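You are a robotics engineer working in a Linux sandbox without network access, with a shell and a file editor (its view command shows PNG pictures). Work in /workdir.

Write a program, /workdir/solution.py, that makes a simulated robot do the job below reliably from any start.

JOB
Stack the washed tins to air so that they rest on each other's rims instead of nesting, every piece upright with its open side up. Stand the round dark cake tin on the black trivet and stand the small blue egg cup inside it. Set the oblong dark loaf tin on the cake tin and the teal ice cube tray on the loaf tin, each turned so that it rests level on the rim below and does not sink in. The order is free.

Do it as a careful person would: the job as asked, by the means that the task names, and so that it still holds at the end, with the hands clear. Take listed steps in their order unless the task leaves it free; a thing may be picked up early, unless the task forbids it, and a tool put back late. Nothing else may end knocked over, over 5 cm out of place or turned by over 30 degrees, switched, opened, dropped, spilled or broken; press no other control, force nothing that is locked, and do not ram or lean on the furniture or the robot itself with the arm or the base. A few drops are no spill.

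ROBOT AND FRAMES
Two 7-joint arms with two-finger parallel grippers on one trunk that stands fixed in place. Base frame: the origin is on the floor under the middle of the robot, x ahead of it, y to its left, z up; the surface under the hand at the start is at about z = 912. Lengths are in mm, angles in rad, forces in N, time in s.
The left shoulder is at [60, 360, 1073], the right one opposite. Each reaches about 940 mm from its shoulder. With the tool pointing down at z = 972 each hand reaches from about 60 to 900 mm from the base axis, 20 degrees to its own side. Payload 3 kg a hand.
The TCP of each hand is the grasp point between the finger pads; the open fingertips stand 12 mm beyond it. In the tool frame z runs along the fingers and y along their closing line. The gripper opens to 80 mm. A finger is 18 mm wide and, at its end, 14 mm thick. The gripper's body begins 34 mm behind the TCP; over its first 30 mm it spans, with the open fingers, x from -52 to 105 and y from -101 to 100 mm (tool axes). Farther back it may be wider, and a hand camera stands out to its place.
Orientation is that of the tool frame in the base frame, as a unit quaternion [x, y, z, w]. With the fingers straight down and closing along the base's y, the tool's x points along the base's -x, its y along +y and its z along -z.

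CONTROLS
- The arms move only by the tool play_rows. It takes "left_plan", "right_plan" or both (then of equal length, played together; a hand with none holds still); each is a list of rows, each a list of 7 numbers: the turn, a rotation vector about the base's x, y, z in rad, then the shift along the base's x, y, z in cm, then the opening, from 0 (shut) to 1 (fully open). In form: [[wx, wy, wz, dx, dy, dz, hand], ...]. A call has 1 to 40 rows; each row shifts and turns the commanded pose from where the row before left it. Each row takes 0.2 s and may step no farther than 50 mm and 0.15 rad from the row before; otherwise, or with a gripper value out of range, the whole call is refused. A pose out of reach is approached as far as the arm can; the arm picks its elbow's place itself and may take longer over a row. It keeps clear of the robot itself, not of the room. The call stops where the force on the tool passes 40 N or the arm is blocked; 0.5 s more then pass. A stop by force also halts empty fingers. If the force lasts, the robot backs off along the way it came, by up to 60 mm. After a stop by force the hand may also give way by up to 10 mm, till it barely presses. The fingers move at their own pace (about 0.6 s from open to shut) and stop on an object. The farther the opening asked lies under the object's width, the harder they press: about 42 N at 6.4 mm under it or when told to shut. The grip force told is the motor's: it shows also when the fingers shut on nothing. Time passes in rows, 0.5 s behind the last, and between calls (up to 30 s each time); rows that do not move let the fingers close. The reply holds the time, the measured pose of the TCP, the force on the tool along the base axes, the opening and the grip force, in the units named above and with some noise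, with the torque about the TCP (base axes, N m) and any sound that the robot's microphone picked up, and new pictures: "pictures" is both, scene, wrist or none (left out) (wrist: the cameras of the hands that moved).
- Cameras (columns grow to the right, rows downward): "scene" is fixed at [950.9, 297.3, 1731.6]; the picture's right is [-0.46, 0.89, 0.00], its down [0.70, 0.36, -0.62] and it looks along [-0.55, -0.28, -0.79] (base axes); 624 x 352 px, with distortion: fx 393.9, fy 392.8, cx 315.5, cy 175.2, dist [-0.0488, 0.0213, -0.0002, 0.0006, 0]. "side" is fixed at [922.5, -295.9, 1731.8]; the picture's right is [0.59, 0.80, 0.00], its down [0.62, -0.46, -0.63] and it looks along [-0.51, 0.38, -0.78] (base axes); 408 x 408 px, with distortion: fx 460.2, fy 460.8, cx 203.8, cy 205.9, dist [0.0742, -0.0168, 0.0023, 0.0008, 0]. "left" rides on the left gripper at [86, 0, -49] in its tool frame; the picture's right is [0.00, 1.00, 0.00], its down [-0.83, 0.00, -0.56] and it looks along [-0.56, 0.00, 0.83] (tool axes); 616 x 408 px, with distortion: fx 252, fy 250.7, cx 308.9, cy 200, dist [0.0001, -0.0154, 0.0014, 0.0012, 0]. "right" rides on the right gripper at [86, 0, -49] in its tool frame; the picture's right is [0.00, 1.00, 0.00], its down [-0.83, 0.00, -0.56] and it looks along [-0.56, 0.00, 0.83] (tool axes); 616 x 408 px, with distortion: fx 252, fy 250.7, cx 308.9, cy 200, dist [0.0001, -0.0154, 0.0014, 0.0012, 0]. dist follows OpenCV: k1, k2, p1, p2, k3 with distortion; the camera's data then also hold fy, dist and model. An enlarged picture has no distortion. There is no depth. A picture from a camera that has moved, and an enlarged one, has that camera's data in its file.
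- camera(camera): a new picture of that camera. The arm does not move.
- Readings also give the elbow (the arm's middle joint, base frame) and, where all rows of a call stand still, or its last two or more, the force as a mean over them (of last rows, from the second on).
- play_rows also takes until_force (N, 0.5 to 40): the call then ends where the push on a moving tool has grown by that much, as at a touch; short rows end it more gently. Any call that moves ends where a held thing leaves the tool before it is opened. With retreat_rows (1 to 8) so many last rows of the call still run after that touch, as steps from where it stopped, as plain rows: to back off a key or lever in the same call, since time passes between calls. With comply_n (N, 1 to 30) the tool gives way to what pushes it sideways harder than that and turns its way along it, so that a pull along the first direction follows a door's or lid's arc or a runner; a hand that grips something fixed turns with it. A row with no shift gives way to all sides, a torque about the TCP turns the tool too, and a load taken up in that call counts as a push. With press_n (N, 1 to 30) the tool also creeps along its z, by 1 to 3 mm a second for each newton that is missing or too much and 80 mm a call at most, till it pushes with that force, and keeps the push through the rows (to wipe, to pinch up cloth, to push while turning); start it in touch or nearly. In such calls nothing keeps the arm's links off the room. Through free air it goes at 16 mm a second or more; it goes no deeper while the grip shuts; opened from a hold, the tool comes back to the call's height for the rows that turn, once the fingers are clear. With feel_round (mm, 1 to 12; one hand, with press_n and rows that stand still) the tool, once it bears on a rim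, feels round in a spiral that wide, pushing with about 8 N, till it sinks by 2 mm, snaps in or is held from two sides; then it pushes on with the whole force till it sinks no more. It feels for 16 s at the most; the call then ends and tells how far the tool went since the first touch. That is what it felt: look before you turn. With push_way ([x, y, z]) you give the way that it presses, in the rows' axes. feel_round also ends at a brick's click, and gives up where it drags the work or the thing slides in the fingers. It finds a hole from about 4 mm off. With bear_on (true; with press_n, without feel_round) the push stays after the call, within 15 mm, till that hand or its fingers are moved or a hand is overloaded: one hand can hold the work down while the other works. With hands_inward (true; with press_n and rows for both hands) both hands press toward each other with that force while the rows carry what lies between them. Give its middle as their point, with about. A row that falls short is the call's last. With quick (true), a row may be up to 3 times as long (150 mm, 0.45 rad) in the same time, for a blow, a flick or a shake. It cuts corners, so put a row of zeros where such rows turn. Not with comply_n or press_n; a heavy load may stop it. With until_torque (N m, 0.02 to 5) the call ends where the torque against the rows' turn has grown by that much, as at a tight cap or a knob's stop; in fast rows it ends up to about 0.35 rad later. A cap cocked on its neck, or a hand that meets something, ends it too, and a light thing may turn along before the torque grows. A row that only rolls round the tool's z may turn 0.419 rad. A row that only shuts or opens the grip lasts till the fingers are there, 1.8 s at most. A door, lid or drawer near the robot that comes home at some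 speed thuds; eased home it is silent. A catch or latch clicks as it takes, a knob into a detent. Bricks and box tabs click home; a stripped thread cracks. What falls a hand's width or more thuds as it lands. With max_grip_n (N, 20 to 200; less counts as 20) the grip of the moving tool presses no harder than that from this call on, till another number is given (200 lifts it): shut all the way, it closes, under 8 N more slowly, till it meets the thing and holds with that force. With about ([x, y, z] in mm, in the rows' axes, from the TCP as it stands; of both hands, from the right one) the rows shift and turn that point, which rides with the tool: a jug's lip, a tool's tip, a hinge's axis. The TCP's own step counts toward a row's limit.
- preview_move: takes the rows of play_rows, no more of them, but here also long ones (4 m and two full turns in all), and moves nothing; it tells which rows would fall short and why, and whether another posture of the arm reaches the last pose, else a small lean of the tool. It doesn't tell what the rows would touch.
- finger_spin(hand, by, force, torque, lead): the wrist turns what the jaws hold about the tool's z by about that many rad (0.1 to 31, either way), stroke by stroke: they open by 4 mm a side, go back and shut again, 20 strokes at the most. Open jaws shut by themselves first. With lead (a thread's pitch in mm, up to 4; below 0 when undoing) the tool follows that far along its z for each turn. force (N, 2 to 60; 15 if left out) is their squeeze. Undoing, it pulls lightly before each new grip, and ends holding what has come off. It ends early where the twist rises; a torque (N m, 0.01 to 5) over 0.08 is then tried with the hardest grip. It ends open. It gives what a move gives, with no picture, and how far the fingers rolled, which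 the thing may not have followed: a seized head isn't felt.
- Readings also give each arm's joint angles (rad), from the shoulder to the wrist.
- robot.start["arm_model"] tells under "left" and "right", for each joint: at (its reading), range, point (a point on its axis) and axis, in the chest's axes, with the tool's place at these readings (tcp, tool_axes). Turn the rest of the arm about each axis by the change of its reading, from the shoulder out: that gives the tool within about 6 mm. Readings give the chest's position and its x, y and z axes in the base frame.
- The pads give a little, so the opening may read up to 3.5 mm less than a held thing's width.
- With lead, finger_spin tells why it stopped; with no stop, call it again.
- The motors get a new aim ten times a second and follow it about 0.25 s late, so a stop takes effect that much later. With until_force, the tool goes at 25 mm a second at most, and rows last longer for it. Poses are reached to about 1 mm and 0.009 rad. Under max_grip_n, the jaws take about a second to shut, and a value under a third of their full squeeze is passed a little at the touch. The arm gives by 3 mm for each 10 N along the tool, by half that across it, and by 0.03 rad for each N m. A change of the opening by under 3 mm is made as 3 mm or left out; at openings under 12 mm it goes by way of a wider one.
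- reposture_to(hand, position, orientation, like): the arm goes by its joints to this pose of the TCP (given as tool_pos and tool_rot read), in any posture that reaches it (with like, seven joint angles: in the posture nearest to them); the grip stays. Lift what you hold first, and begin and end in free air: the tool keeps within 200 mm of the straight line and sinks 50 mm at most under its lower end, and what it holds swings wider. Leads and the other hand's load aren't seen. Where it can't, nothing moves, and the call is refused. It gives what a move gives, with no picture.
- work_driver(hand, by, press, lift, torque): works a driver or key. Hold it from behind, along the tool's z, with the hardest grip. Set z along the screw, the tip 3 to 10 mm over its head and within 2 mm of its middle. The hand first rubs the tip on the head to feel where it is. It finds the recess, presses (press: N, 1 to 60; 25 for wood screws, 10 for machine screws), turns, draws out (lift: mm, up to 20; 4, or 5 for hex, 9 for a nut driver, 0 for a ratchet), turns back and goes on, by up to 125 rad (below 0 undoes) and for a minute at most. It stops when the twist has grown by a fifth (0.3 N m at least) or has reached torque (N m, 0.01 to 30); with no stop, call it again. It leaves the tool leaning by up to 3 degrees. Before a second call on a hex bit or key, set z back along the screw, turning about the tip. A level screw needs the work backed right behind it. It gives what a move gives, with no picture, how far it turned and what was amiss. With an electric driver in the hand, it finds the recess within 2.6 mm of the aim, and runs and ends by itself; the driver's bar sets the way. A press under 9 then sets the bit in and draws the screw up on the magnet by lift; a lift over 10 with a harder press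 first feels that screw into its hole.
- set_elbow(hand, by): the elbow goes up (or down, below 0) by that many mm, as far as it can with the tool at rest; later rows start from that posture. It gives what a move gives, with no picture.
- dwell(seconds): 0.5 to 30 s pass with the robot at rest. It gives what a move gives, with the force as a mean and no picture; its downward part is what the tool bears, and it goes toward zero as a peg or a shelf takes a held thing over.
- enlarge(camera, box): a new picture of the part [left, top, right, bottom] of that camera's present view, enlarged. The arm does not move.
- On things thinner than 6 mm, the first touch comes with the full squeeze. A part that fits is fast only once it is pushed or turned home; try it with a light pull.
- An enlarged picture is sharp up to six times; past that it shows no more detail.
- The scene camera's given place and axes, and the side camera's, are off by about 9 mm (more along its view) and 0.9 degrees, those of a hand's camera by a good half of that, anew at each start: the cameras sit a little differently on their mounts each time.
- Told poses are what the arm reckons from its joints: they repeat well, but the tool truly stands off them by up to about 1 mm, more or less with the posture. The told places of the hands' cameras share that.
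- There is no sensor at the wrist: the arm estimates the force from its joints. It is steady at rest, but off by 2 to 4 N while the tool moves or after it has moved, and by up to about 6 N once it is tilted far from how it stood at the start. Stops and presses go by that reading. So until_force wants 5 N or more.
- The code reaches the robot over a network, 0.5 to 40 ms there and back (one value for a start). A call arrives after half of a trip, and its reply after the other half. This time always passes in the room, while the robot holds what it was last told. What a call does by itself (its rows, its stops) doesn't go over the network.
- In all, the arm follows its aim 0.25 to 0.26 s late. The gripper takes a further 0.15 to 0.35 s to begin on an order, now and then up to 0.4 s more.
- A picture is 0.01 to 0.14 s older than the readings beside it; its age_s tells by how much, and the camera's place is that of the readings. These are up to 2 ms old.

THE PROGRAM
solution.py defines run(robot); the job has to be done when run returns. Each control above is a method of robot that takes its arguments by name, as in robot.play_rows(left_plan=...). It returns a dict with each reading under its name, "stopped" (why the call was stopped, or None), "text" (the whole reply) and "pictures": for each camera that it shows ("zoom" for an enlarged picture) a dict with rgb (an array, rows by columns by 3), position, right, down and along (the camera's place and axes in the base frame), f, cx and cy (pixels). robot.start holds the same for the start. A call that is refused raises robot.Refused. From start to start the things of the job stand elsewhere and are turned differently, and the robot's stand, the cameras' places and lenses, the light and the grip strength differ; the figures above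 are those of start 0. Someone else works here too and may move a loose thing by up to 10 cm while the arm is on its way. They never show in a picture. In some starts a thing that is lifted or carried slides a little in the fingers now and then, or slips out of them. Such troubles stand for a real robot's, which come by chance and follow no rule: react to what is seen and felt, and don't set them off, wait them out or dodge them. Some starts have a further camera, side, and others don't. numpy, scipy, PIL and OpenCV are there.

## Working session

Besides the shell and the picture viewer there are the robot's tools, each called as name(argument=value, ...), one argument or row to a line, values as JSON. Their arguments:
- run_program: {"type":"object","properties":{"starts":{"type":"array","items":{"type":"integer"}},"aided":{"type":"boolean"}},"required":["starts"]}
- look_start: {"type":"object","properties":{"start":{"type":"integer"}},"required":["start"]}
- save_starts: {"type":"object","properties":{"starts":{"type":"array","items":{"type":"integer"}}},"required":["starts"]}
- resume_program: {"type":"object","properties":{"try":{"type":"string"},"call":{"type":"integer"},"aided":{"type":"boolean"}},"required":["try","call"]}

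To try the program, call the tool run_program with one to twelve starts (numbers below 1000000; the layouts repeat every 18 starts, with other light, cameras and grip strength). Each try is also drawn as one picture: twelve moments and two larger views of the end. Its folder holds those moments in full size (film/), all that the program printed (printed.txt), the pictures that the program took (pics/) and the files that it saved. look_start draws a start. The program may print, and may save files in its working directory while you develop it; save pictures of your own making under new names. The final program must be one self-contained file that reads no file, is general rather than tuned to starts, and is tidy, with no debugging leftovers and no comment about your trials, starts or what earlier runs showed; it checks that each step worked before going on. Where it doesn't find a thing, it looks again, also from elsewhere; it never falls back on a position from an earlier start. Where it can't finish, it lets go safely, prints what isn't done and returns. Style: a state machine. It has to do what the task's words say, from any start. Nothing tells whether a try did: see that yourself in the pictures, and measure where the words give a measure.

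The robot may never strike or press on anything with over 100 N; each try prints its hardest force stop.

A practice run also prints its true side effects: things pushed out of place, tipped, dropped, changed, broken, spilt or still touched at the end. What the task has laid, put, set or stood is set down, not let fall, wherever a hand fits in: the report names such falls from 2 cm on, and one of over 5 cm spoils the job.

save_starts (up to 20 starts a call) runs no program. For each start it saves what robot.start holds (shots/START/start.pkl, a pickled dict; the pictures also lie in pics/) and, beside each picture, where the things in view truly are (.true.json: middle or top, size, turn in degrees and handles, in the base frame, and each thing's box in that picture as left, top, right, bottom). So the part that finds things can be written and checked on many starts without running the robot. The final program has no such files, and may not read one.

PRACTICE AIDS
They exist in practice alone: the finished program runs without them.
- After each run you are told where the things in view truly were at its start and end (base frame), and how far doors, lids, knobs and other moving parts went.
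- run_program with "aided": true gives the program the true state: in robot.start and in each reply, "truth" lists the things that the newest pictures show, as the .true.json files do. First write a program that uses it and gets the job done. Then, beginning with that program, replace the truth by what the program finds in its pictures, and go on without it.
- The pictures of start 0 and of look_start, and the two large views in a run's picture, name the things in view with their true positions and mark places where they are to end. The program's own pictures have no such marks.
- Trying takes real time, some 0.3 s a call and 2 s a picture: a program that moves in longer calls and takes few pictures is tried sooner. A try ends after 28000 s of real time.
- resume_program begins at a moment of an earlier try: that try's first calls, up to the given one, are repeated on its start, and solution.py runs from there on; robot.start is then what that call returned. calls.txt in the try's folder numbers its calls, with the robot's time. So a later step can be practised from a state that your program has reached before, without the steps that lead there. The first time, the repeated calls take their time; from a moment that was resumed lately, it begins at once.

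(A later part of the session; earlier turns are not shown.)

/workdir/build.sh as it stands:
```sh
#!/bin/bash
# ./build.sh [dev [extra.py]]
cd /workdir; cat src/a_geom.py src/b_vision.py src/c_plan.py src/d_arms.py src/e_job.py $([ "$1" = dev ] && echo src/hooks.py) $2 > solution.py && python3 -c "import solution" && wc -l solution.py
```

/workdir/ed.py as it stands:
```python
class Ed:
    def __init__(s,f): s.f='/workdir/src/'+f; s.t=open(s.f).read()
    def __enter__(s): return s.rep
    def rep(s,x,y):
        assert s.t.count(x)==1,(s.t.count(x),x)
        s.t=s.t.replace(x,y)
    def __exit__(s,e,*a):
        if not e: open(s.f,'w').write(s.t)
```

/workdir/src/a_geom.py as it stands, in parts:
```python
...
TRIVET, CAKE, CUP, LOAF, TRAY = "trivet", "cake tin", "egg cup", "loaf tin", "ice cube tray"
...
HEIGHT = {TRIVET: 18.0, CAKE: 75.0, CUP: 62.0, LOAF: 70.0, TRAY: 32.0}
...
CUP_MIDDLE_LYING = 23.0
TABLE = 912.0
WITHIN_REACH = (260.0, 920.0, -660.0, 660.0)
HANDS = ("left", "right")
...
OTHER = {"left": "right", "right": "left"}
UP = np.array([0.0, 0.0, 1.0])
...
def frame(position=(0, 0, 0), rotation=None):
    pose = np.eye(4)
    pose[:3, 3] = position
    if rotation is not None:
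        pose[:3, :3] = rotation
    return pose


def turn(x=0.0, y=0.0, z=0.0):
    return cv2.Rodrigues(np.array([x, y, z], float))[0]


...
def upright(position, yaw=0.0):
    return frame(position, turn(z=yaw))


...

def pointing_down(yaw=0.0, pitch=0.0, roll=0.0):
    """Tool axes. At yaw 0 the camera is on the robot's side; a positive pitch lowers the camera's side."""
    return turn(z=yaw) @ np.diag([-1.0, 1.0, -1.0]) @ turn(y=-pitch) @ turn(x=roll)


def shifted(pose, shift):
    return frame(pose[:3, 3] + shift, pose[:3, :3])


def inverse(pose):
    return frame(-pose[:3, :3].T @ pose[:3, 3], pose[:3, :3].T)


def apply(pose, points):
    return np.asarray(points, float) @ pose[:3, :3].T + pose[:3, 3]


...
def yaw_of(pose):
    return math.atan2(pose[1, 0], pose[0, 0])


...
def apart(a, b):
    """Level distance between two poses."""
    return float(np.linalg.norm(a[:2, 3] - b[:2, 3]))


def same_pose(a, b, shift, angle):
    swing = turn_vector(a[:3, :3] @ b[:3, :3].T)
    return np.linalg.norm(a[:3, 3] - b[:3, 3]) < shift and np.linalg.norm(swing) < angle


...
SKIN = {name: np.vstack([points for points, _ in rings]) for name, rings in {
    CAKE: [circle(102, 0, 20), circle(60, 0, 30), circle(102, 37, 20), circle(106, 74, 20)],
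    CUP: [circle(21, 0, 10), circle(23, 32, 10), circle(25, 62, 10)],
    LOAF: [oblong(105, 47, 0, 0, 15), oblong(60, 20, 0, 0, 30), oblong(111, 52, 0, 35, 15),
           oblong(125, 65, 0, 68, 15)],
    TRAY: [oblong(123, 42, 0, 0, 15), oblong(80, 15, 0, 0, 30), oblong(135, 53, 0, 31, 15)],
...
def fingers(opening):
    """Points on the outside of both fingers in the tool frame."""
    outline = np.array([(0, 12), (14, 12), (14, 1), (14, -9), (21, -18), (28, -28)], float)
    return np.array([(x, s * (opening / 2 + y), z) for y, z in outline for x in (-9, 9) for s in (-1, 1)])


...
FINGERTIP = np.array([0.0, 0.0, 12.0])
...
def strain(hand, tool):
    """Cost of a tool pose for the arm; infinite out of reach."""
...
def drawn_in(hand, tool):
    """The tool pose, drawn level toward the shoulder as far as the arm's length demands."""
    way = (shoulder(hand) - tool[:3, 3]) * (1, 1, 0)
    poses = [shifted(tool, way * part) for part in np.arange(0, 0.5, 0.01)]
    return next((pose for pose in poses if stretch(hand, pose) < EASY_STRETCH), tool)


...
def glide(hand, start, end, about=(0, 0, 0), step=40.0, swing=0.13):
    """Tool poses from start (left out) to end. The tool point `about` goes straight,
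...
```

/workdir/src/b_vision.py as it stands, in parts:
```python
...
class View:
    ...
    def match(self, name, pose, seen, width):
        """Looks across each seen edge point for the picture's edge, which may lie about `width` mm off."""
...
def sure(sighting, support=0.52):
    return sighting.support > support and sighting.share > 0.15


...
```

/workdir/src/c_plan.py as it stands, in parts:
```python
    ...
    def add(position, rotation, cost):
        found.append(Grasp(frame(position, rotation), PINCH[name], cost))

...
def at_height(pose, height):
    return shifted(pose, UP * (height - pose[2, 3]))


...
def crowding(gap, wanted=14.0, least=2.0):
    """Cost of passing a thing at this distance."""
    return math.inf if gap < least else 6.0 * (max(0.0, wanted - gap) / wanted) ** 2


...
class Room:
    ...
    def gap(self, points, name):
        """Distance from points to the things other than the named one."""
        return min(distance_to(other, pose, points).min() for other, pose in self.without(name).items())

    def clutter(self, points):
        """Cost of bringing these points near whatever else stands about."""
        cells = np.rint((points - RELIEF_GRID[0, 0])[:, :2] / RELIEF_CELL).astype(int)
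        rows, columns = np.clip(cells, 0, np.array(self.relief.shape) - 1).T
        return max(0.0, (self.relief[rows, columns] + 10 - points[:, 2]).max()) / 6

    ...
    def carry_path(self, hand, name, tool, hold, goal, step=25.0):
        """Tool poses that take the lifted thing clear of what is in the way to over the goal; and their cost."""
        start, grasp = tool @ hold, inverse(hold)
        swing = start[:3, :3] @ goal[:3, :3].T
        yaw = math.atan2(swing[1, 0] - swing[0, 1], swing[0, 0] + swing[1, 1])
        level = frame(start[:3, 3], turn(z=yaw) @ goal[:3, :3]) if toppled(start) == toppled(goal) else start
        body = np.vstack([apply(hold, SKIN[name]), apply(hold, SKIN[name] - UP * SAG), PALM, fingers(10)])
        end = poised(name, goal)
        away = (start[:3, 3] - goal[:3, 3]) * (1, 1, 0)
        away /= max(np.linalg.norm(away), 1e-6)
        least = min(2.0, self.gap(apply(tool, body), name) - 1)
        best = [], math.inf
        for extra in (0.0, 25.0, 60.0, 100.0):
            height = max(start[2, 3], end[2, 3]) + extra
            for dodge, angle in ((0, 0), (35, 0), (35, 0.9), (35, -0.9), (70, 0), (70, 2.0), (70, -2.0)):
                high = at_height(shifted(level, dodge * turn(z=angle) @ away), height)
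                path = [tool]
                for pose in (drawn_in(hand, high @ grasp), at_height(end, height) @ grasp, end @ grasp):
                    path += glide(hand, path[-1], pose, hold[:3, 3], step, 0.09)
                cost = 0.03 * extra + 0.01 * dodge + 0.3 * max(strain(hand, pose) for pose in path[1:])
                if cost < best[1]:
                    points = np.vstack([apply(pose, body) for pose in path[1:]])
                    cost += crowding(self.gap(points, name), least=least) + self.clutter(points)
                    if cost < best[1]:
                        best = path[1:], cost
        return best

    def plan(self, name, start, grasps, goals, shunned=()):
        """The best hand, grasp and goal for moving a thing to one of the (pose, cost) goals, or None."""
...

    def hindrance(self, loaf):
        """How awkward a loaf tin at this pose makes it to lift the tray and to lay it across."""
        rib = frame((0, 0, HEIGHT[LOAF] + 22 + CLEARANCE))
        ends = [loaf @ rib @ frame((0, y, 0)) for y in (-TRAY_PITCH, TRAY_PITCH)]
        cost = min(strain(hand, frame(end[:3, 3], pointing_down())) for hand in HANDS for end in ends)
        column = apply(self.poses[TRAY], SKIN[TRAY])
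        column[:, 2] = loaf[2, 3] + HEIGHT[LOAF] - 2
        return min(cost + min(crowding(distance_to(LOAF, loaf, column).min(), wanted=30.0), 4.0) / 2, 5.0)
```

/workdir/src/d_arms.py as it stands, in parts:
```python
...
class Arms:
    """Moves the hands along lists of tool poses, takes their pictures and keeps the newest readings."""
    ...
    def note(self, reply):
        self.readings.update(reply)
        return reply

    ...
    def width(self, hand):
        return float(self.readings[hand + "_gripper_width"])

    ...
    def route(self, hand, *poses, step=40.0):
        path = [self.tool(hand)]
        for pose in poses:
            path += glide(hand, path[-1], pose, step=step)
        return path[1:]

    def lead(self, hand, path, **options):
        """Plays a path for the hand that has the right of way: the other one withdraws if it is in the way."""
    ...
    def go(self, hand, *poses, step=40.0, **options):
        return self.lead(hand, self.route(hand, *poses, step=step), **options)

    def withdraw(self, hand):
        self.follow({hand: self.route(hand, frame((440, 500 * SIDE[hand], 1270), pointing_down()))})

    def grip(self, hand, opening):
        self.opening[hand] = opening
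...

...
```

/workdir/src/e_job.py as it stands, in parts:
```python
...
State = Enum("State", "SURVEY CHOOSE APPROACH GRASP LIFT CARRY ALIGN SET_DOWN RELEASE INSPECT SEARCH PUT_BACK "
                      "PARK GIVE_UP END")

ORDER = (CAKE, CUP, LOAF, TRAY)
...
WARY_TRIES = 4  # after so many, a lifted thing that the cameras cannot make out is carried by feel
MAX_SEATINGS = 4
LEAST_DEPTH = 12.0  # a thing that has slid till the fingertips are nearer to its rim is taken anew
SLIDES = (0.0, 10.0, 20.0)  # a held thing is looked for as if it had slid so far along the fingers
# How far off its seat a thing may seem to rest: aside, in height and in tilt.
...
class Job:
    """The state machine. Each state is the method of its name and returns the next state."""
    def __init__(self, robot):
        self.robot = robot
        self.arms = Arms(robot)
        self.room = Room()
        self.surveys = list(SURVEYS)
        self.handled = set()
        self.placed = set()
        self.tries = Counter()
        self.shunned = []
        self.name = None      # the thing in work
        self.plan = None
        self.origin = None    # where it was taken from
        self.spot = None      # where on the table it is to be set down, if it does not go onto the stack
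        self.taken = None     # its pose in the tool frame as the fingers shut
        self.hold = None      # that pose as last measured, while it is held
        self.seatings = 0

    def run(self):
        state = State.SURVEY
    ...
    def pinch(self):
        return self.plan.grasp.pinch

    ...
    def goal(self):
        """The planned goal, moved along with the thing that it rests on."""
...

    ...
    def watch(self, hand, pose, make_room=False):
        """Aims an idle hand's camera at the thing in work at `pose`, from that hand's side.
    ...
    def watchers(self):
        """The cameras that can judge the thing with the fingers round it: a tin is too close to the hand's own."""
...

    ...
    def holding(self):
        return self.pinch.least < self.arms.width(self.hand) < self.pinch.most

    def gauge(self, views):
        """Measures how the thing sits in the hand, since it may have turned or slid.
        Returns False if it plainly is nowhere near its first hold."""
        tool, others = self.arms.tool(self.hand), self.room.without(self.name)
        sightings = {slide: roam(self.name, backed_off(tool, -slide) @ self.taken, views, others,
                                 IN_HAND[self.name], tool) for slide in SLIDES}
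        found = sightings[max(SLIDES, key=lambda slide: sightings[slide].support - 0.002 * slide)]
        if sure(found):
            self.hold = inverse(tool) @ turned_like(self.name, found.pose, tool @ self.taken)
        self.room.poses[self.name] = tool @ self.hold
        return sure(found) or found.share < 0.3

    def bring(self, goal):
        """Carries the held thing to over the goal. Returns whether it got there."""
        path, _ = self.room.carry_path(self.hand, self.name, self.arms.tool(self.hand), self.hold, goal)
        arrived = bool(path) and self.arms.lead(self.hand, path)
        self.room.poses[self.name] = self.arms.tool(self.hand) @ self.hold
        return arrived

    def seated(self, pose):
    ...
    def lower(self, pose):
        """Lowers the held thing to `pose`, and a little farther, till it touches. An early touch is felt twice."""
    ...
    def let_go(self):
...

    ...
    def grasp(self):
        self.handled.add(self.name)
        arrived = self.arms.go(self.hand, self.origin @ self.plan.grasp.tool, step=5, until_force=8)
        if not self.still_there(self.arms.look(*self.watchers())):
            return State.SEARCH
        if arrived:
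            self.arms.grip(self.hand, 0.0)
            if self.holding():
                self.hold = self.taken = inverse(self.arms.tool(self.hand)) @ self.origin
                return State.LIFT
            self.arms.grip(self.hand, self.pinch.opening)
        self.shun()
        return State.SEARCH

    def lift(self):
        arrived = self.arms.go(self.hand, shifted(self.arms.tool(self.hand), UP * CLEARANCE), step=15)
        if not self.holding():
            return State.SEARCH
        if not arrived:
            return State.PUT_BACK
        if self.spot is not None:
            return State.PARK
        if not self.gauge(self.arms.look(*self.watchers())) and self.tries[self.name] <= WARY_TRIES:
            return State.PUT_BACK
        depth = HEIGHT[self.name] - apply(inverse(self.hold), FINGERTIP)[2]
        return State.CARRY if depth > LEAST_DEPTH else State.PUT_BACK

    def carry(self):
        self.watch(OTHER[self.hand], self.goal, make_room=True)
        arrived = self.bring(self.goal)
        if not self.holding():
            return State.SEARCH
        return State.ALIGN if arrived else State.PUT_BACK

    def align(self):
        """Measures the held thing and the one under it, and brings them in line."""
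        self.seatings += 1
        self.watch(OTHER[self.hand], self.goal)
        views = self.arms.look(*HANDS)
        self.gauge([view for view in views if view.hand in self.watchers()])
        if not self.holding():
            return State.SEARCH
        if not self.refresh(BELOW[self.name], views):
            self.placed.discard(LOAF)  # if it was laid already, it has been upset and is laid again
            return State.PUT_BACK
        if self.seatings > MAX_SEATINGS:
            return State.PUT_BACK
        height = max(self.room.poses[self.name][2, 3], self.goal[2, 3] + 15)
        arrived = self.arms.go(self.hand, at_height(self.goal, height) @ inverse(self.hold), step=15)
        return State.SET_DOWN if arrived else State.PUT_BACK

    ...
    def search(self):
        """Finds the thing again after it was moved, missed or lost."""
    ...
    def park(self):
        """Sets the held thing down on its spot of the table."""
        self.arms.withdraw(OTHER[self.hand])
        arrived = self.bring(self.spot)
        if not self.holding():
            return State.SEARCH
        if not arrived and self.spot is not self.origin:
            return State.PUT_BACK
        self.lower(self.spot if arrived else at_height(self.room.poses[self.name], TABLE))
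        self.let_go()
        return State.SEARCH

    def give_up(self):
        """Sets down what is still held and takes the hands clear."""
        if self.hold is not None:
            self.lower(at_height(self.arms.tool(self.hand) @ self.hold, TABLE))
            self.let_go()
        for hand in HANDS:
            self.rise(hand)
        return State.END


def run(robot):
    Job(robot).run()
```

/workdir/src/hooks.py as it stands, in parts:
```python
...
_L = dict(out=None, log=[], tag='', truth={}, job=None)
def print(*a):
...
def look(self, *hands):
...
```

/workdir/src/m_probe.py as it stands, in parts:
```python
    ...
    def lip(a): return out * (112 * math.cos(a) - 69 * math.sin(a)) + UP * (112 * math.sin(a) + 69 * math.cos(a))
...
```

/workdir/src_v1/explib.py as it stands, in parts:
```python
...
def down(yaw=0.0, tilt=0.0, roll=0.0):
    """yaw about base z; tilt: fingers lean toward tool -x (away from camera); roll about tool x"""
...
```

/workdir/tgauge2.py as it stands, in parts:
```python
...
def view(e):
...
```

```bash
cd /workdir && cp -r src src_v2
python3 - <<'E'
from ed import Ed
with Ed('a_geom.py') as rep:
    rep("""TABLE = 912.0
""","""LOAF_LYING = 1.32  # tilt of the loaf tin on a long side
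LOAF_HEEL, LOAF_LIP = np.array([0.0, -47.0, 0.0]), np.array([0.0, 65.0, 69.0])
TABLE = 912.0
""")
    rep("""def pointing_down(""","""def keeled(pose, tilt=LOAF_LYING):
    \"\"\"The loaf tin's pose when it has rolled from `pose` over its heel, which raises the opposite lip.\"\"\"
    return pose @ frame(LOAF_HEEL, turn(x=tilt)) @ frame(-LOAF_HEEL)


def pointing_down(""")
with Ed('c_plan.py') as rep:
    rep('''        """Tool poses that take the lifted thing clear of what is in the way to over the goal; and their cost."""''',
        '''        """Tool poses that take the lifted thing clear of what is in the way to over the goal, as three legs:
        up, across and down; and their cost."""''')
    rep("""                path = [tool]
                for pose in (drawn_in(hand, high @ grasp), at_height(end, height) @ grasp, end @ grasp):
                    path += glide(hand, path[-1], pose, hold[:3, 3], step, 0.09)
                cost = 0.03 * extra + 0.01 * dodge + 0.3 * max(strain(hand, pose) for pose in path[1:])
                if cost < best[1]:
                    points = np.vstack([apply(pose, body) for pose in path[1:]])
                    cost += crowding(self.gap(points, name), least=least) + self.clutter(points)
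                    if cost < best[1]:
                        best = path[1:], cost
""","""                corners = tool, drawn_in(hand, high @ grasp), at_height(end, height) @ grasp, end @ grasp
                legs = [glide(hand, *ends, hold[:3, 3], step, 0.09) for ends in zip(corners, corners[1:])]
                path = sum(legs, [])
                cost = 0.03 * extra + 0.01 * dodge + 0.3 * max(strain(hand, pose) for pose in path)
                if cost < best[1]:
                    points = np.vstack([apply(pose, body) for pose in path])
                    cost += crowding(self.gap(points, name), least=least) + self.clutter(points)
                    if cost < best[1]:
                        best = legs, cost
""")
    rep("""    def hindrance(self, loaf):""","""    def rolling(self, hand, tool, yaw):
        \"\"\"Where to stand up the loaf tin whose raised lip is at the tool, the tool poses for it, and their cost.
        The tin is first drawn back as far as there is room, since it rolls forward by its own width.\"\"\"
        here = upright(tool[:3, 3] - apply(keeled(upright((0, 0, 0), yaw)), LOAF_LIP), yaw)
        options = []
        for back in range(0, 161, 20):
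            stand = at_height(here @ frame((0, -back, 0)), TABLE)
            poses = [keeled(stand, tilt) for tilt in np.linspace(LOAF_LYING, 0.2, 8)]
            arc = [frame(apply(pose, LOAF_LIP) - UP * 1.5 * k, tool[:3, :3]) for k, pose in enumerate(poses)]
            body = np.vstack([apply(pose, SKIN[LOAF]) for pose in (*poses, stand)])
            cost = apart(stand, self.homes[LOAF]) / 40 + max(strain(hand, pose) for pose in arc)
            options.append((stand, arc, cost + crowding(self.gap(body, LOAF), least=-math.inf) + self.clutter(body)))
        return min(options, key=lambda option: option[2])

    def hindrance(self, loaf):""")
with Ed('e_job.py') as rep:
    rep('''"PARK GIVE_UP END")''','''"PARK ROLL_UP GIVE_UP END")''')
    rep("""MAX_SEATINGS = 4
""","""MAX_SEATINGS = 4
STAGE = 4  # rows of a carry between two looks at the held thing
""")
    rep("""        self.seatings = 0

""","""        self.stages = []      # what is left of the way that it is carried
        self.seatings = 0

""")
    rep("""        return self.pinch.least < self.arms.width(self.hand) < self.pinch.most
""","""        return self.arms.width(self.hand) > self.pinch.least
""")
    rep("""        Returns False if it plainly is nowhere near its first hold.""","""        Returns False if it plainly is nowhere near its first hold.""")
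    rep("""        return sure(found) or found.share < 0.3

    def bring(self, goal):
        \"\"\"Carries the held thing to over the goal. Returns whether it got there.\"\"\"
        path, _ = self.room.carry_path(self.hand, self.name, self.arms.tool(self.hand), self.hold, goal)
        arrived = bool(path) and self.arms.lead(self.hand, path)
        self.room.poses[self.name] = self.arms.tool(self.hand) @ self.hold
        return arrived
""","""        return found.support > 0.48 or found.share < 0.3 or self.tries[self.name] > WARY_TRIES

    def way_to(self, goal):
        return self.room.carry_path(self.hand, self.name, self.arms.tool(self.hand), self.hold, goal)[0]

    def bring(self, path):
        \"\"\"Carries the held thing along a path. Returns whether it got to its end.\"\"\"
        arrived = bool(path) and self.arms.lead(self.hand, path)
        self.room.poses[self.name] = self.arms.tool(self.hand) @ self.hold
        return arrived
""")
    rep("""            if self.holding():
                self.hold = self.taken""","""            if self.holding() and self.arms.width(self.hand) < self.pinch.most:
                self.hold = self.taken""")
    rep("""        if not self.gauge(self.arms.look(*self.watchers())) and self.tries[self.name] <= WARY_TRIES:
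            return State.PUT_BACK
        depth = HEIGHT[self.name] - apply(inverse(self.hold), FINGERTIP)[2]
        return State.CARRY if depth > LEAST_DEPTH else State.PUT_BACK

    def carry(self):
        self.watch(OTHER[self.hand], self.goal, make_room=True)
        arrived = self.bring(self.goal)
        if not self.holding():
            return State.SEARCH
        return State.ALIGN if arrived else State.PUT_BACK
""","""        if not self.gauge(self.arms.look(*self.watchers())):
            return State.PUT_BACK
        legs = [leg for leg in self.way_to(self.goal) if len(leg) > 1]
        self.stages = [leg[first:first + STAGE] for leg in legs for first in range(0, len(leg), STAGE)]
        depth = HEIGHT[self.name] - apply(inverse(self.hold), FINGERTIP)[2]
        return State.CARRY if self.stages and depth > LEAST_DEPTH else State.PUT_BACK

    def carry(self):
        \"\"\"Carries the thing one stage on, and looks that it has not swung round in the fingers.\"\"\"
        stage = self.stages.pop(0)
        self.watch(OTHER[self.hand], stage[-1] @ self.hold, make_room=True)
        arrived = self.bring(self.arms.route(self.hand, stage[0]) + stage[1:])
        if not self.holding():
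            return State.SEARCH
        if arrived and not self.stages:
            return State.ALIGN
        return State.CARRY if arrived and self.gauge(self.arms.look(*self.watchers())) else State.PUT_BACK
""")
    rep("""        self.gauge([view for view in views if view.hand in self.watchers()])
        if not self.holding():
            return State.SEARCH
""","""        steady = self.gauge([view for view in views if view.hand in self.watchers()])
        if not self.holding():
            return State.SEARCH
""")
    rep("""        if self.seatings > MAX_SEATINGS:
""","""        if not steady or self.seatings > MAX_SEATINGS:
""")
    rep("""        \"\"\"Sets the held thing down on its spot of the table.\"\"\"
        self.arms.withdraw(OTHER[self.hand])
        arrived = self.bring(self.spot)
""","""        \"\"\"Sets the held thing down on its spot of the table, feeling its way down.\"\"\"
        self.arms.withdraw(OTHER[self.hand])
        arrived = self.bring(sum(self.way_to(self.spot)[:2], []))
""")
    rep("""        self.lower(self.spot if arrived else at_height(self.room.poses[self.name], TABLE))
        self.let_go()
        return State.SEARCH
""","""        self.lower(self.spot if arrived else at_height(self.room.poses[self.name], TABLE))
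        pose, tool = self.room.poses[self.name], self.arms.tool(self.hand)
        if self.name == LOAF and self.holding() and tool[2, 3] > TABLE + 115 and apart(pose, tool) < 80:
            x, y = tool[:2, 3] - pose[:2, 3]  # it hangs by its lip, and has come down on the opposite side
            self.room.poses[LOAF] = keeled(upright(pose[:3, 3], math.atan2(-x, y)))
            return State.ROLL_UP
        self.let_go()
        return State.SEARCH

    def roll_up(self):
        \"\"\"Rolls the loaf tin, which lies on its side with the upper lip in the fingers, back onto its foot.\"\"\"
        tool = self.arms.tool(self.hand)
        stand, arc, _ = self.room.rolling(self.hand, tool, yaw_of(self.room.poses[LOAF]))
        self.arms.go(self.hand, shifted(tool, UP * 15), at_height(arc[0], tool[2, 3] + 15), step=15)
        self.arms.go(self.hand, arc[0], step=5, until_force=6)
        if self.holding():
            self.arms.grip(self.hand, 18.0)
            self.arms.go(self.hand, *arc[1:], step=5, until_force=10)
        self.room.poses[LOAF] = stand
        self.let_go()
        return State.SEARCH
""")
E
cat src/m_drop.py; cat > src/m_hang.py <<'E'


import random
_H = dict(left={LOAF: 2, CAKE: 1}, rng=random.Random())
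_rows = Arms.rows
def rows(self, hand, path, count):
    out = _rows(self, hand, path, count); J = _L['job']
    if _L['tag'] == 'carry' and hand == J.hand and _H['left'].get(J.name, 0) and len(path) > 1 and _H.get('step') != J.tries[J.name] * 10 + ORDER.index(J.name):
        _H['left'][J.name] -= 1; _H['step'] = J.tries[J.name] * 10 + ORDER.index(J.name)
        r = _H['rng']; k = r.randrange(0, len(out)); n = r.choice((1, 2, 2, 3)); w = r.uniform(17, 26)
        out += [[0.0] * 7 for _ in range(max(0, k + n + 3 - len(out)))]
        for row in out[k:k + n]: row[6] = w / 80
        print('     HARNESS slip', J.name, 'row', k, 'for', n, 'w %.0f' % w, 'grasp', np.round(J.plan.grasp.tool[:3, 3]))
    return out
Arms.rows = rows
def follow(self, paths, **options):
    count = max(map(len, paths.values()))
    plans = {hand + "_plan": self.rows(hand, path, count) for hand, path in paths.items()}
    for first in range(0, max(map(len, plans.values())), 40):
        if self.note(self.robot.play_rows(pictures="none", **{key: r[first:first + 40] for key, r in plans.items()}, **options))["stopped"]: break
    return all(same_pose(self.tool(hand), path[-1], 4.0, 0.05) for hand, path in paths.items())
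_follow = follow
def follow2(self, paths, **o):
    ok = _follow(self, paths, **o); st = self.readings['stopped']
    if not ok or st: print('     move', {h: np.round(self.tool(h)[:3, 3] - p[-1][:3, 3], 1).tolist() for h, p in paths.items()}, 'ok' if ok else 'SHORT', (st or '')[:100])
    return ok
Arms.follow = follow2
E
./build.sh dev src/m_hang.py
```

```text
_carry = Job.carry
def carry(self):
    D = self.__dict__.setdefault('dropped', set())
    if self.name != CUP and self.name not in D:
        D.add(self.name); A, h = self.arms, self.hand
        rng = np.random.default_rng(int(time.time()))
        self.watch(OTHER[h], self.goal, make_room=True)
        path, _ = self.room.carry_path(h, self.name, A.tool(h), self.hold, self.goal)
        n = int(len(path) * rng.uniform(0.35, 0.8)) if self.name == CAKE else int(rng.integers(1, 4))
        A.lead(h, path[:n]); self.room.poses[self.name] = A.tool(h) @ self.hold
        A.grip(h, 30.0); self.robot.dwell(seconds=1); print('     DROPPED at', self.room.poses[self.name][:3, 3].round())
        return State.SEARCH
    return _carry(self)
Job.carry = carry
1618 solution.py
```

run_program(
  starts=[118,130,131,132,133,134],
  aided=true,
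)

```text
start 118: the program ran to its end; ended at 337 s after 216 calls; force stops 0; side effects: none; picture: runs/027_start118/film.png
truly, at the start (base frame, mm): cake tin middle [530.0, 100.0, 949.0], turned 0.0 degrees; trivet middle [740.0, 100.0, 921.0], turned -90.0 degrees; egg cup middle [559.0, -387.0, 943.0], turned -159.0 degrees; loaf tin middle [632.0, 316.0, 947.0], turned 170.0 degrees; ice cube tray middle [574.0, -173.0, 928.0], turned -84.0 degrees; saucepan lid middle [953.0, -66.0, 1027.0], turned -130.0 degrees; saucepan middle [900.0, -130.0, 961.0], turned -130.0 degrees; flask cup middle [1050.0, -270.0, 1144.0], turned -90.0 degrees
truly, at the end (base frame, mm): cake tin middle [739.0, 98.0, 967.0], turned 4.0 degrees; trivet middle [740.0, 100.0, 921.0], turned -90.0 degrees; egg cup middle [701.0, 72.0, 965.0], turned -99.0 degrees; loaf tin middle [737.0, 95.0, 1040.0], turned -149.0 degrees; ice cube tray middle [736.0, 95.0, 1091.0], turned -59.0 degrees
truly, parts that move: top left unit drawer slides from 0 (shut) to 600 (open) mm: 0 at the start, 0 to 0 on the way, 0 at the end; dial turns from 0 (shut) to 355 (open) degrees: 0 at the start, 0 to 0 on the way, 0 at the end

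start 130: the program ran to its end; ended at 343 s after 220 calls; force stops 0; side effects: none; picture: runs/027_start130/film.png
truly, at the start (base frame, mm): cake tin middle [530.0, 50.0, 949.0], turned 0.0 degrees; trivet middle [740.0, 50.0, 921.0], turned -90.0 degrees; egg cup middle [532.0, -247.0, 943.0], turned 3.0 degrees; loaf tin middle [528.0, 273.0, 947.0], turned -178.0 degrees; ice cube tray middle [580.0, -140.0, 928.0], turned 0.0 degrees; saucepan lid middle [953.0, -116.0, 1027.0], turned -130.0 degrees; saucepan middle [900.0, -180.0, 961.0], turned -130.0 degrees; tea towel middle [618.0, 550.0, 915.0], its own corners [[493.0, 392.0, 913.0], [498.0, 393.0, 915.0], [497.0, 400.0, 916.0], [498.0, 404.0, 918.0]], 26% lying open
truly, at the end (base frame, mm): cake tin middle [739.0, 47.0, 967.0], turned 0.0 degrees; trivet middle [740.0, 50.0, 921.0], turned -90.0 degrees; egg cup middle [701.0, 22.0, 965.0], turned -27.0 degrees; loaf tin middle [738.0, 43.0, 1040.0], turned -163.0 degrees; ice cube tray middle [738.0, 45.0, 1091.0], turned -72.0 degrees
truly, parts that move: top left unit drawer slides from 0 (shut) to 600 (open) mm: 0 at the start, 0 to 0 on the way, 0 at the end; dial turns from 0 (shut) to 355 (open) degrees: 0 at the start, 0 to 0 on the way, 0 at the end; second left unit drawer slides from 0 (shut) to 600 (open) mm: 0 at the start, 0 to 0 on the way, 0 at the end

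start 131: the program ran to its end; ended at 361 s after 235 calls; force stops 0; side effects: none; picture: runs/027_start131/film.png
truly, at the start (base frame, mm): cake tin middle [530.0, 0.0, 949.0], turned 0.0 degrees; trivet middle [740.0, 0.0, 921.0], turned -90.0 degrees; egg cup middle [780.0, -466.0, 943.0], turned 20.0 degrees; loaf tin middle [600.0, 220.0, 947.0], turned 0.0 degrees; ice cube tray middle [534.0, -200.0, 928.0], turned 12.0 degrees
truly, at the end (base frame, mm): cake tin middle [739.0, -1.0, 967.0], turned -12.0 degrees; trivet middle [740.0, 0.0, 921.0], turned -90.0 degrees; egg cup middle [714.0, -19.0, 965.0], turned 80.0 degrees; loaf tin middle [740.0, -3.0, 1040.0], turned 58.0 degrees; ice cube tray middle [740.0, -2.0, 1091.0], turned 163.0 degrees
truly, parts that move: dial turns from 0 (shut) to 355 (open) degrees: 0 at the start, 0 to 0 on the way, 0 at the end; top left unit drawer slides from 0 (shut) to 600 (open) mm: 0 at the start, 0 to 0 on the way, 0 at the end

start 132: the program ran to its end; ended at 329 s after 216 calls; force stops 0; side effects: none; picture: runs/027_start132/film.png
truly, at the start (base frame, mm): cake tin middle [530.0, 100.0, 949.0], turned 0.0 degrees; trivet middle [740.0, 100.0, 921.0], turned -90.0 degrees; egg cup middle [467.0, -329.0, 943.0], turned -71.0 degrees; loaf tin middle [631.0, 323.0, 947.0], turned 158.0 degrees; ice cube tray middle [580.0, -90.0, 928.0], turned 0.0 degrees; tea towel middle [618.0, 600.0, 915.0], its own corners [[493.0, 442.0, 913.0], [498.0, 443.0, 915.0], [497.0, 450.0, 916.0], [498.0, 454.0, 918.0]], 26% lying open
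truly, at the end (base frame, mm): cake tin middle [737.0, 97.0, 967.0], turned 2.0 degrees; trivet middle [740.0, 100.0, 921.0], turned -90.0 degrees; egg cup middle [700.0, 72.0, 965.0], turned -11.0 degrees; loaf tin middle [737.0, 93.0, 1040.0], turned -161.0 degrees; ice cube tray middle [736.0, 94.0, 1091.0], turned -70.0 degrees
truly, parts that move: top left unit drawer slides from 0 (shut) to 600 (open) mm: 0 at the start, 0 to 0 on the way, 0 at the end; dial turns from 0 (shut) to 355 (open) degrees: 0 at the start, 0 to 0 on the way, 0 at the end

start 133: the program ran to its end; ended at 323 s after 210 calls; force stops 0; side effects: none; picture: runs/027_start133/film.png
truly, at the start (base frame, mm): cake tin middle [480.0, 100.0, 949.0], turned 0.0 degrees; trivet middle [690.0, 100.0, 921.0], turned -90.0 degrees; egg cup middle [576.0, -255.0, 943.0], turned 107.0 degrees; loaf tin middle [550.0, 320.0, 947.0], turned 0.0 degrees; ice cube tray middle [516.0, -99.0, 928.0], turned 3.0 degrees; tea towel middle [568.0, 600.0, 915.0], its own corners [[443.0, 442.0, 913.0], [448.0, 443.0, 915.0], [447.0, 450.0, 916.0], [448.0, 454.0, 918.0]], 26% lying open; saucepan lid middle [903.0, -66.0, 1027.0], turned -130.0 degrees
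truly, at the end (base frame, mm): cake tin middle [687.0, 97.0, 967.0], turned -48.0 degrees; trivet middle [690.0, 100.0, 921.0], turned -90.0 degrees; egg cup middle [650.0, 72.0, 965.0], turned 135.0 degrees; loaf tin middle [686.0, 95.0, 1040.0], turned -13.0 degrees; ice cube tray middle [686.0, 95.0, 1091.0], turned 77.0 degrees
truly, parts that move: dial turns from 0 (shut) to 355 (open) degrees: 0 at the start, 0 to 0 on the way, 0 at the end; top left unit drawer slides from 0 (shut) to 600 (open) mm: 0 at the start, 0 to 0 on the way, 0 at the end

start 134: the program ran to its end; ended at 322 s after 206 calls; force stops 0; side effects: none; picture: runs/027_start134/film.png
truly, at the start (base frame, mm): cake tin middle [530.0, 50.0, 949.0], turned 0.0 degrees; trivet middle [740.0, 50.0, 921.0], turned -90.0 degrees; egg cup middle [649.0, -415.0, 943.0], turned -70.0 degrees; loaf tin middle [600.0, 270.0, 947.0], turned 0.0 degrees; ice cube tray middle [532.0, -267.0, 928.0], turned -94.0 degrees; tea towel middle [618.0, 550.0, 915.0], its own corners [[493.0, 392.0, 913.0], [498.0, 393.0, 915.0], [497.0, 400.0, 916.0], [498.0, 404.0, 918.0]], 26% lying open; colander middle [940.0, 380.0, 974.0], turned -80.0 degrees; flask cup middle [1050.0, -320.0, 1144.0], turned -90.0 degrees; saucepan lid middle [953.0, -116.0, 1027.0], turned -130.0 degrees
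truly, at the end (base frame, mm): cake tin middle [738.0, 48.0, 967.0], turned -1.0 degrees; trivet middle [740.0, 50.0, 921.0], turned -90.0 degrees; egg cup middle [701.0, 22.0, 965.0], turned -41.0 degrees; loaf tin middle [737.0, 46.0, 1040.0], turned 31.0 degrees; ice cube tray middle [737.0, 47.0, 1091.0], turned -58.0 degrees
truly, parts that move: top left unit drawer slides from 0 (shut) to 600 (open) mm: 0 at the start, 0 to 0 on the way, 0 at the end; dial turns from 0 (shut) to 355 (open) degrees: 0 at the start, 0 to 0 on the way, 0 at the end; second left unit drawer slides from 0 (shut) to 600 (open) mm: 0 at the start, 0 to 0 on the way, 0 at the end
```

```bash
cd /workdir; cat > hang.sh <<'E'
#!/bin/bash
python3 - "$1" <<'P'
import glob,re,sys
for f in sorted(glob.glob('runs/%s*/out.txt'%sys.argv[1])):
    L=open(f).read().split('\n'); print('==',f[5:-8])
    for i,l in enumerate(L):
        if 'HARNESS' in l:
            out=[l.strip()[13:]]
            for m in L[i+1:]:
                if re.match(r'(CHOOSE|RELEASE|GIVE_UP)',m): out.append(m.split()[0]); break
                if re.match(r'[A-Z_]+ .*#',m): out.append(m.split()[0])
                elif (g:=re.search(r'(roam|find) .* sup (\S+) share (\S+) err \[(.*)\].*/(\d+)',m)): out.append('(%s %s/%s e%.0f t%s)'%(g[1],g[2],g[3],max(abs(float(x)) for x in g[4].split(',')),g[5]))
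                elif (g:=re.match(r' +w (\S+)',m)): out.append('w'+g[1])
                elif 'passed' in m or 'force stop' in m: out.append('FORCE')
            print('  ',' '.join(out)[:330])
P
E
chmod +x hang.sh; ./hang.sh 027
```

```text
== 027_start118
   cake tin row 1 for 3 w 17 grasp [25. 93. 52.] w0.0 SEARCH (find 0.66/1.99 e1 t0) CHOOSE
   loaf tin row 1 for 2 w 23 grasp [ -0. -52.  48.] w0.0 SEARCH (find 0.72/2.00 e1 t0) CHOOSE
   loaf tin row 2 for 1 w 23 grasp [ -0. -52.  48.] w0.0 SEARCH (find 0.72/2.00 e1 t2) CHOOSE
== 027_start130
   cake tin row 1 for 1 w 21 grasp [ 0. 96. 52.] w0.0 SEARCH (find 0.76/1.98 e1 t7) CHOOSE
   loaf tin row 0 for 2 w 20 grasp [ 0. 52. 48.] w0.0 SEARCH (find 0.63/2.00 e2 t3) CHOOSE
   loaf tin row 3 for 2 w 24 grasp [ 0. 52. 48.] w0.0 SEARCH (find 0.66/2.00 e4 t1) CHOOSE
== 027_start131
   cake tin row 2 for 2 w 25 grasp [ -0. -96.  52.] w0.0 SEARCH (find 0.75/1.99 e1 t7) CHOOSE
   loaf tin row 1 for 1 w 24 grasp [ -0. -52.  48.] w0.0 SEARCH (find 0.85/1.98 e3 t0) CHOOSE
   loaf tin row 1 for 2 w 17 grasp [ 0. 52. 48.] w0.0 SEARCH (find 0.81/2.00 e1 t0) CHOOSE
== 027_start132
   cake tin row 0 for 2 w 19 grasp [ 0. 96. 52.] w0.0 SEARCH (find 0.65/1.99 e1 t0) CHOOSE
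   loaf tin row 1 for 3 w 22 grasp [ -0. -52.  48.] w0.0 SEARCH (find 0.69/2.00 e3 t2) CHOOSE
   loaf tin row 3 for 1 w 18 grasp [ -0. -52.  48.] w0.0 SEARCH (find 0.70/2.00 e1 t3) CHOOSE
== 027_start133
   cake tin row 0 for 2 w 25 grasp [ 0. 96. 52.] w0.0 SEARCH (find 0.67/1.98 e2 t0) CHOOSE
   loaf tin row 0 for 2 w 24 grasp [ 0. 52. 48.] w0.0 SEARCH (find 0.73/2.00 e1 t0) CHOOSE
   loaf tin row 3 for 3 w 25 grasp [ 0. 52. 48.] w0.0 SEARCH (find 0.76/2.00 e1 t0) CHOOSE
== 027_start134
   cake tin row 1 for 3 w 18 grasp [ 0. 96. 52.] w0.0 SEARCH (find 0.66/1.99 e1 t0) CHOOSE
   loaf tin row 3 for 2 w 19 grasp [ -0. -52.  48.] w0.0 SEARCH (find 0.81/1.96 e0 t0) CHOOSE
   loaf tin row 1 for 2 w 25 grasp [ 0. 52. 48.] w0.0 SEARCH (find 0.78/1.98 e1 t0) CHOOSE
```

```bash
cd /workdir; cat > src/m_keel.py <<'E'


_H = dict(todo=['hang', 'side'], seen=set())
_carry = Job.carry
def carry(self):
    if self.name == LOAF and _H['todo'] and self.tries[LOAF] not in _H['seen']:
        _H['seen'].add(self.tries[LOAF]); kind = _H['todo'].pop(0); A, h = self.arms, self.hand
        up = A.tool(h); tool = self.origin @ self.plan.grasp.tool
        way = (tool[:3, 3] - self.origin[:3, 3]) * (1, 1, 0); end = np.linalg.norm(way) > 80; way /= np.linalg.norm(way)
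        print('     HARNESS slip', kind, 'grasp', np.round(self.plan.grasp.tool[:3, 3]))
        A.go(h, shifted(tool, -UP * 3), step=10, until_force=6); A.grip(h, 9.0)
        span = 230 if end else 112
        def lip(a): return way * (span * math.cos(a) - 69 * math.sin(a)) + UP * (span * math.sin(a) + 69 * math.cos(a))
        top = 0.3 if end else 0.75
        for a in np.linspace(0, top, 6)[1:]:
            A.go(h, shifted(tool, lip(a) - lip(0) + UP * 22 * min(1, a / top * 2) + way * 6), step=10)
        A.opening[h] = 4.0 if not end else 0.0
        A.grip(h, 0.0)
        A.go(h, at_height(A.tool(h), TABLE + 150), step=10)
        A.go(h, at_height(up, TABLE + 150), step=10)
        A.look(OTHER[h]); t = _L['truth'][LOAF]; print('     now', t['centre'], t['tilt'], A.width(h))
        if kind == 'side':
            A.go(h, at_height(up, TABLE + 110), step=5, until_force=6); A.grip(h, 25.0); A.go(h, at_height(up, TABLE + 180)); A.grip(h, 0.0)
        self.stages[0] = self.stages[0][-1:]
    return _carry(self)
Job.carry = carry
E
./build.sh dev src/m_keel.py
```

```text
1617 solution.py
```

run_program(
  starts=[135,136,137],
  aided=true,
)

```text
start 135: the program ran to its end; ended at 344 s after 225 calls; force stops 0; side effects: none; picture: runs/028_start135/film.png
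truly, at the start (base frame, mm): cake tin middle [514.0, 28.0, 949.0], turned -178.0 degrees; trivet middle [740.0, 0.0, 921.0], turned -90.0 degrees; egg cup middle [557.0, -296.0, 943.0], turned -123.0 degrees; loaf tin middle [550.0, 223.0, 947.0], turned 2.0 degrees; ice cube tray middle [580.0, -190.0, 928.0], turned 0.0 degrees; saucepan lid middle [953.0, -166.0, 1027.0], turned -130.0 degrees; saucepan middle [900.0, -230.0, 961.0], turned -130.0 degrees; tea towel middle [618.0, 500.0, 915.0], its own corners [[493.0, 342.0, 913.0], [498.0, 343.0, 915.0], [497.0, 350.0, 916.0], [498.0, 354.0, 918.0]], 26% lying open; colander middle [940.0, 330.0, 974.0], turned -80.0 degrees; flask cup middle [1050.0, -370.0, 1144.0], turned -90.0 degrees; vacuum flask middle [1050.0, -370.0, 1038.0], turned -90.0 degrees
truly, at the end (base frame, mm): cake tin middle [739.0, 2.0, 967.0], turned -159.0 degrees; trivet middle [740.0, 0.0, 921.0], turned -90.0 degrees; egg cup middle [714.0, -14.0, 965.0], turned -125.0 degrees; loaf tin middle [739.0, 2.0, 1040.0], turned 77.0 degrees; ice cube tray middle [740.0, 3.0, 1091.0], turned -13.0 degrees
truly, parts that move: dial turns from 0 (shut) to 355 (open) degrees: 0 at the start, 0 to 0 on the way, 0 at the end; top left unit drawer slides from 0 (shut) to 600 (open) mm: 0 at the start, 0 to 0 on the way, 0 at the end; second left unit drawer slides from 0 (shut) to 600 (open) mm: 0 at the start, 0 to 0 on the way, 0 at the end; dishwasher program dial turns from 0 (shut) to 240 (open) degrees: 0 at the start, 0 to 0 on the way, 0 at the end

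start 136: the program ran to its end; ended at 354 s after 243 calls; force stops 0; side effects: none; picture: runs/028_start136/film.png
truly, at the start (base frame, mm): cake tin middle [530.0, 100.0, 949.0], turned 0.0 degrees; trivet middle [740.0, 100.0, 921.0], turned -90.0 degrees; egg cup middle [559.0, -387.0, 943.0], turned -159.0 degrees; loaf tin middle [632.0, 316.0, 947.0], turned 170.0 degrees; ice cube tray middle [574.0, -173.0, 928.0], turned -84.0 degrees; saucepan lid middle [953.0, -66.0, 1027.0], turned -130.0 degrees
truly, at the end (base frame, mm): cake tin middle [742.0, 68.0, 967.0], turned 18.0 degrees; trivet middle [740.0, 99.0, 921.0], turned -90.0 degrees; egg cup middle [706.0, 41.0, 965.0], turned -98.0 degrees; loaf tin middle [742.0, 67.0, 1040.0], turned -154.0 degrees; ice cube tray middle [741.0, 66.0, 1091.0], turned -64.0 degrees
truly, parts that move: top left unit drawer slides from 0 (shut) to 600 (open) mm: 0 at the start, 0 to 0 on the way, 0 at the end; dial turns from 0 (shut) to 355 (open) degrees: 0 at the start, 0 to 0 on the way, 0 at the end; dishwasher program dial turns from 0 (shut) to 240 (open) degrees: 0 at the start, 0 to 0 on the way, 0 at the end

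start 137: the program ran to its end; ended at 380 s after 213 calls; force stops 0; side effects: none; picture: runs/028_start137/film.png
truly, at the start (base frame, mm): cake tin middle [480.0, 100.0, 949.0], turned 0.0 degrees; trivet middle [690.0, 100.0, 921.0], turned -90.0 degrees; egg cup middle [639.0, -386.0, 943.0], turned 122.0 degrees; loaf tin middle [550.0, 320.0, 947.0], turned 0.0 degrees; ice cube tray middle [530.0, -90.0, 928.0], turned 0.0 degrees; saucepan lid middle [903.0, -66.0, 1027.0], turned -130.0 degrees; colander middle [890.0, 430.0, 974.0], turned -80.0 degrees; saucepan middle [850.0, -130.0, 961.0], turned -130.0 degrees; tea towel middle [568.0, 600.0, 915.0], its own corners [[443.0, 442.0, 913.0], [448.0, 443.0, 915.0], [447.0, 450.0, 916.0], [448.0, 454.0, 918.0]], 26% lying open
truly, at the end (base frame, mm): cake tin middle [689.0, 95.0, 967.0], turned -1.0 degrees; trivet middle [690.0, 100.0, 921.0], turned -90.0 degrees; egg cup middle [651.0, 69.0, 965.0], turned 153.0 degrees; loaf tin middle [489.0, 350.0, 947.0], turned 0.0 degrees; ice cube tray middle [530.0, -90.0, 928.0], turned 0.0 degrees; tea towel middle [568.0, 600.0, 915.0], its own corners [[443.0, 442.0, 913.0], [448.0, 443.0, 915.0], [447.0, 450.0, 916.0], [448.0, 454.0, 918.0]], 26% lying open
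truly, parts that move: dial turns from 0 (shut) to 355 (open) degrees: 0 at the start, 0 to 0 on the way, 0 at the end
```

```bash
cd /workdir && ./hang.sh 028; grep -h "  now" runs/028*/out.txt; grep -n "MOVED cake" runs/028_start136/out.txt | cut -c1-150; tail -32 runs/028_start137/out.txt | cut -c1-170
```

```text
== 028_start135
   hang grasp [ -0. -52.  48.] CARRY (roam 0.45/0.78 e37 t22) (roam 0.44/0.93 e27 t22) (roam 0.42/0.93 e27 t22) w9.8 PUT_BACK w9.8 PARK SEARCH (find 0.85/2.00 e1 t0) CHOOSE
   side grasp [ -0. -52.  48.] CARRY w0.0 SEARCH (find 0.81/2.00 e1 t0) CHOOSE
== 028_start136
   hang grasp [ -0. -52.  48.] CARRY (roam 0.38/0.76 e69 t42) (roam 0.35/0.84 e29 t42) (roam 0.33/0.87 e33 t42) w9.0 PUT_BACK w9.0 PARK w8.5 ROLL_UP SEARCH (find 0.85/1.00 e1 t0) CHOOSE
   side grasp [ 0. 52. 48.] CARRY w0.0 SEARCH (find 0.80/1.84 e0 t0) CHOOSE
== 028_start137
     now [548.0, 205.0, 1004.0] 31 9.8
     now [552.0, 190.0, 1005.0] 30 9.8
     now [635.0, 348.0, 992.0] 44 9.0
     now [620.0, 266.0, 992.0] 44 9.0
143:     !! MOVED cake tin [738.0, 94.0, 967.0] -> [740.0, 72.0, 967.0] yaw 16.0 18.0 tilt 0 (in work: loaf tin)
APPROACH loaf tin #62 t 311.1
     sight loaf tin sup 0.75 share 1.56 err [2.0, 0.4, 0.3] yaw -0.1 tilt 0.0/0
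GRASP loaf tin #63 t 325.5
     sight loaf tin sup 0.67 share 0.58 err [68.1, 58.0, -0.3] yaw 86.9 tilt 0.0/0
SEARCH loaf tin #64 t 328.8
     find loaf tin sup 0.74 share 2.00 err [0.7, -0.9, -0.3] yaw -0.1 tilt 0.0/0
     cpu 6
CHOOSE loaf tin #65 t 333.8
     loaf tin left cost 0.1 g [ 0. 52. 48.] gc 0.0 at [490. 401. 960.] to [ 702.  145. 1053.] twist 0.62 0.80 stretch 359 615
APPROACH loaf tin #66 t 333.8
     sight loaf tin sup 0.75 share 1.55 err [2.6, 0.4, 0.2] yaw -0.1 tilt 0.0/0
GRASP loaf tin #67 t 348.9
     sight loaf tin sup 0.66 share 0.59 err [68.0, 57.8, -0.3] yaw 86.8 tilt 0.0/0
SEARCH loaf tin #68 t 352.1
     find loaf tin sup 0.73 share 2.00 err [0.1, -0.9, -0.3] yaw -0.0 tilt 0.0/0
     cpu 6
CHOOSE loaf tin #69 t 356.8
     loaf tin left cost 0.1 g [ 0. 52. 48.] gc 0.0 at [489. 401. 960.] to [ 702.  145. 1053.] twist 0.62 0.80 stretch 359 615
APPROACH loaf tin #70 t 356.8
     sight loaf tin sup 0.76 share 1.55 err [2.2, 0.5, 0.1] yaw -0.1 tilt 0.0/0
GRASP loaf tin #71 t 371.3
     sight loaf tin sup 0.65 share 0.58 err [67.9, 58.0, -0.2] yaw 86.8 tilt 0.0/0
SEARCH loaf tin #72 t 374.9
     find loaf tin sup 0.73 share 2.00 err [0.5, -0.4, -0.5] yaw -0.0 tilt 0.0/0
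     cpu 5
CHOOSE loaf tin #73 t 379.5
Found no way to move the loaf tin.
GIVE_UP loaf tin #74 t 379.5
cake tin: in place
egg cup: in place
loaf tin: NOT in place
ice cube tray: NOT in place
```

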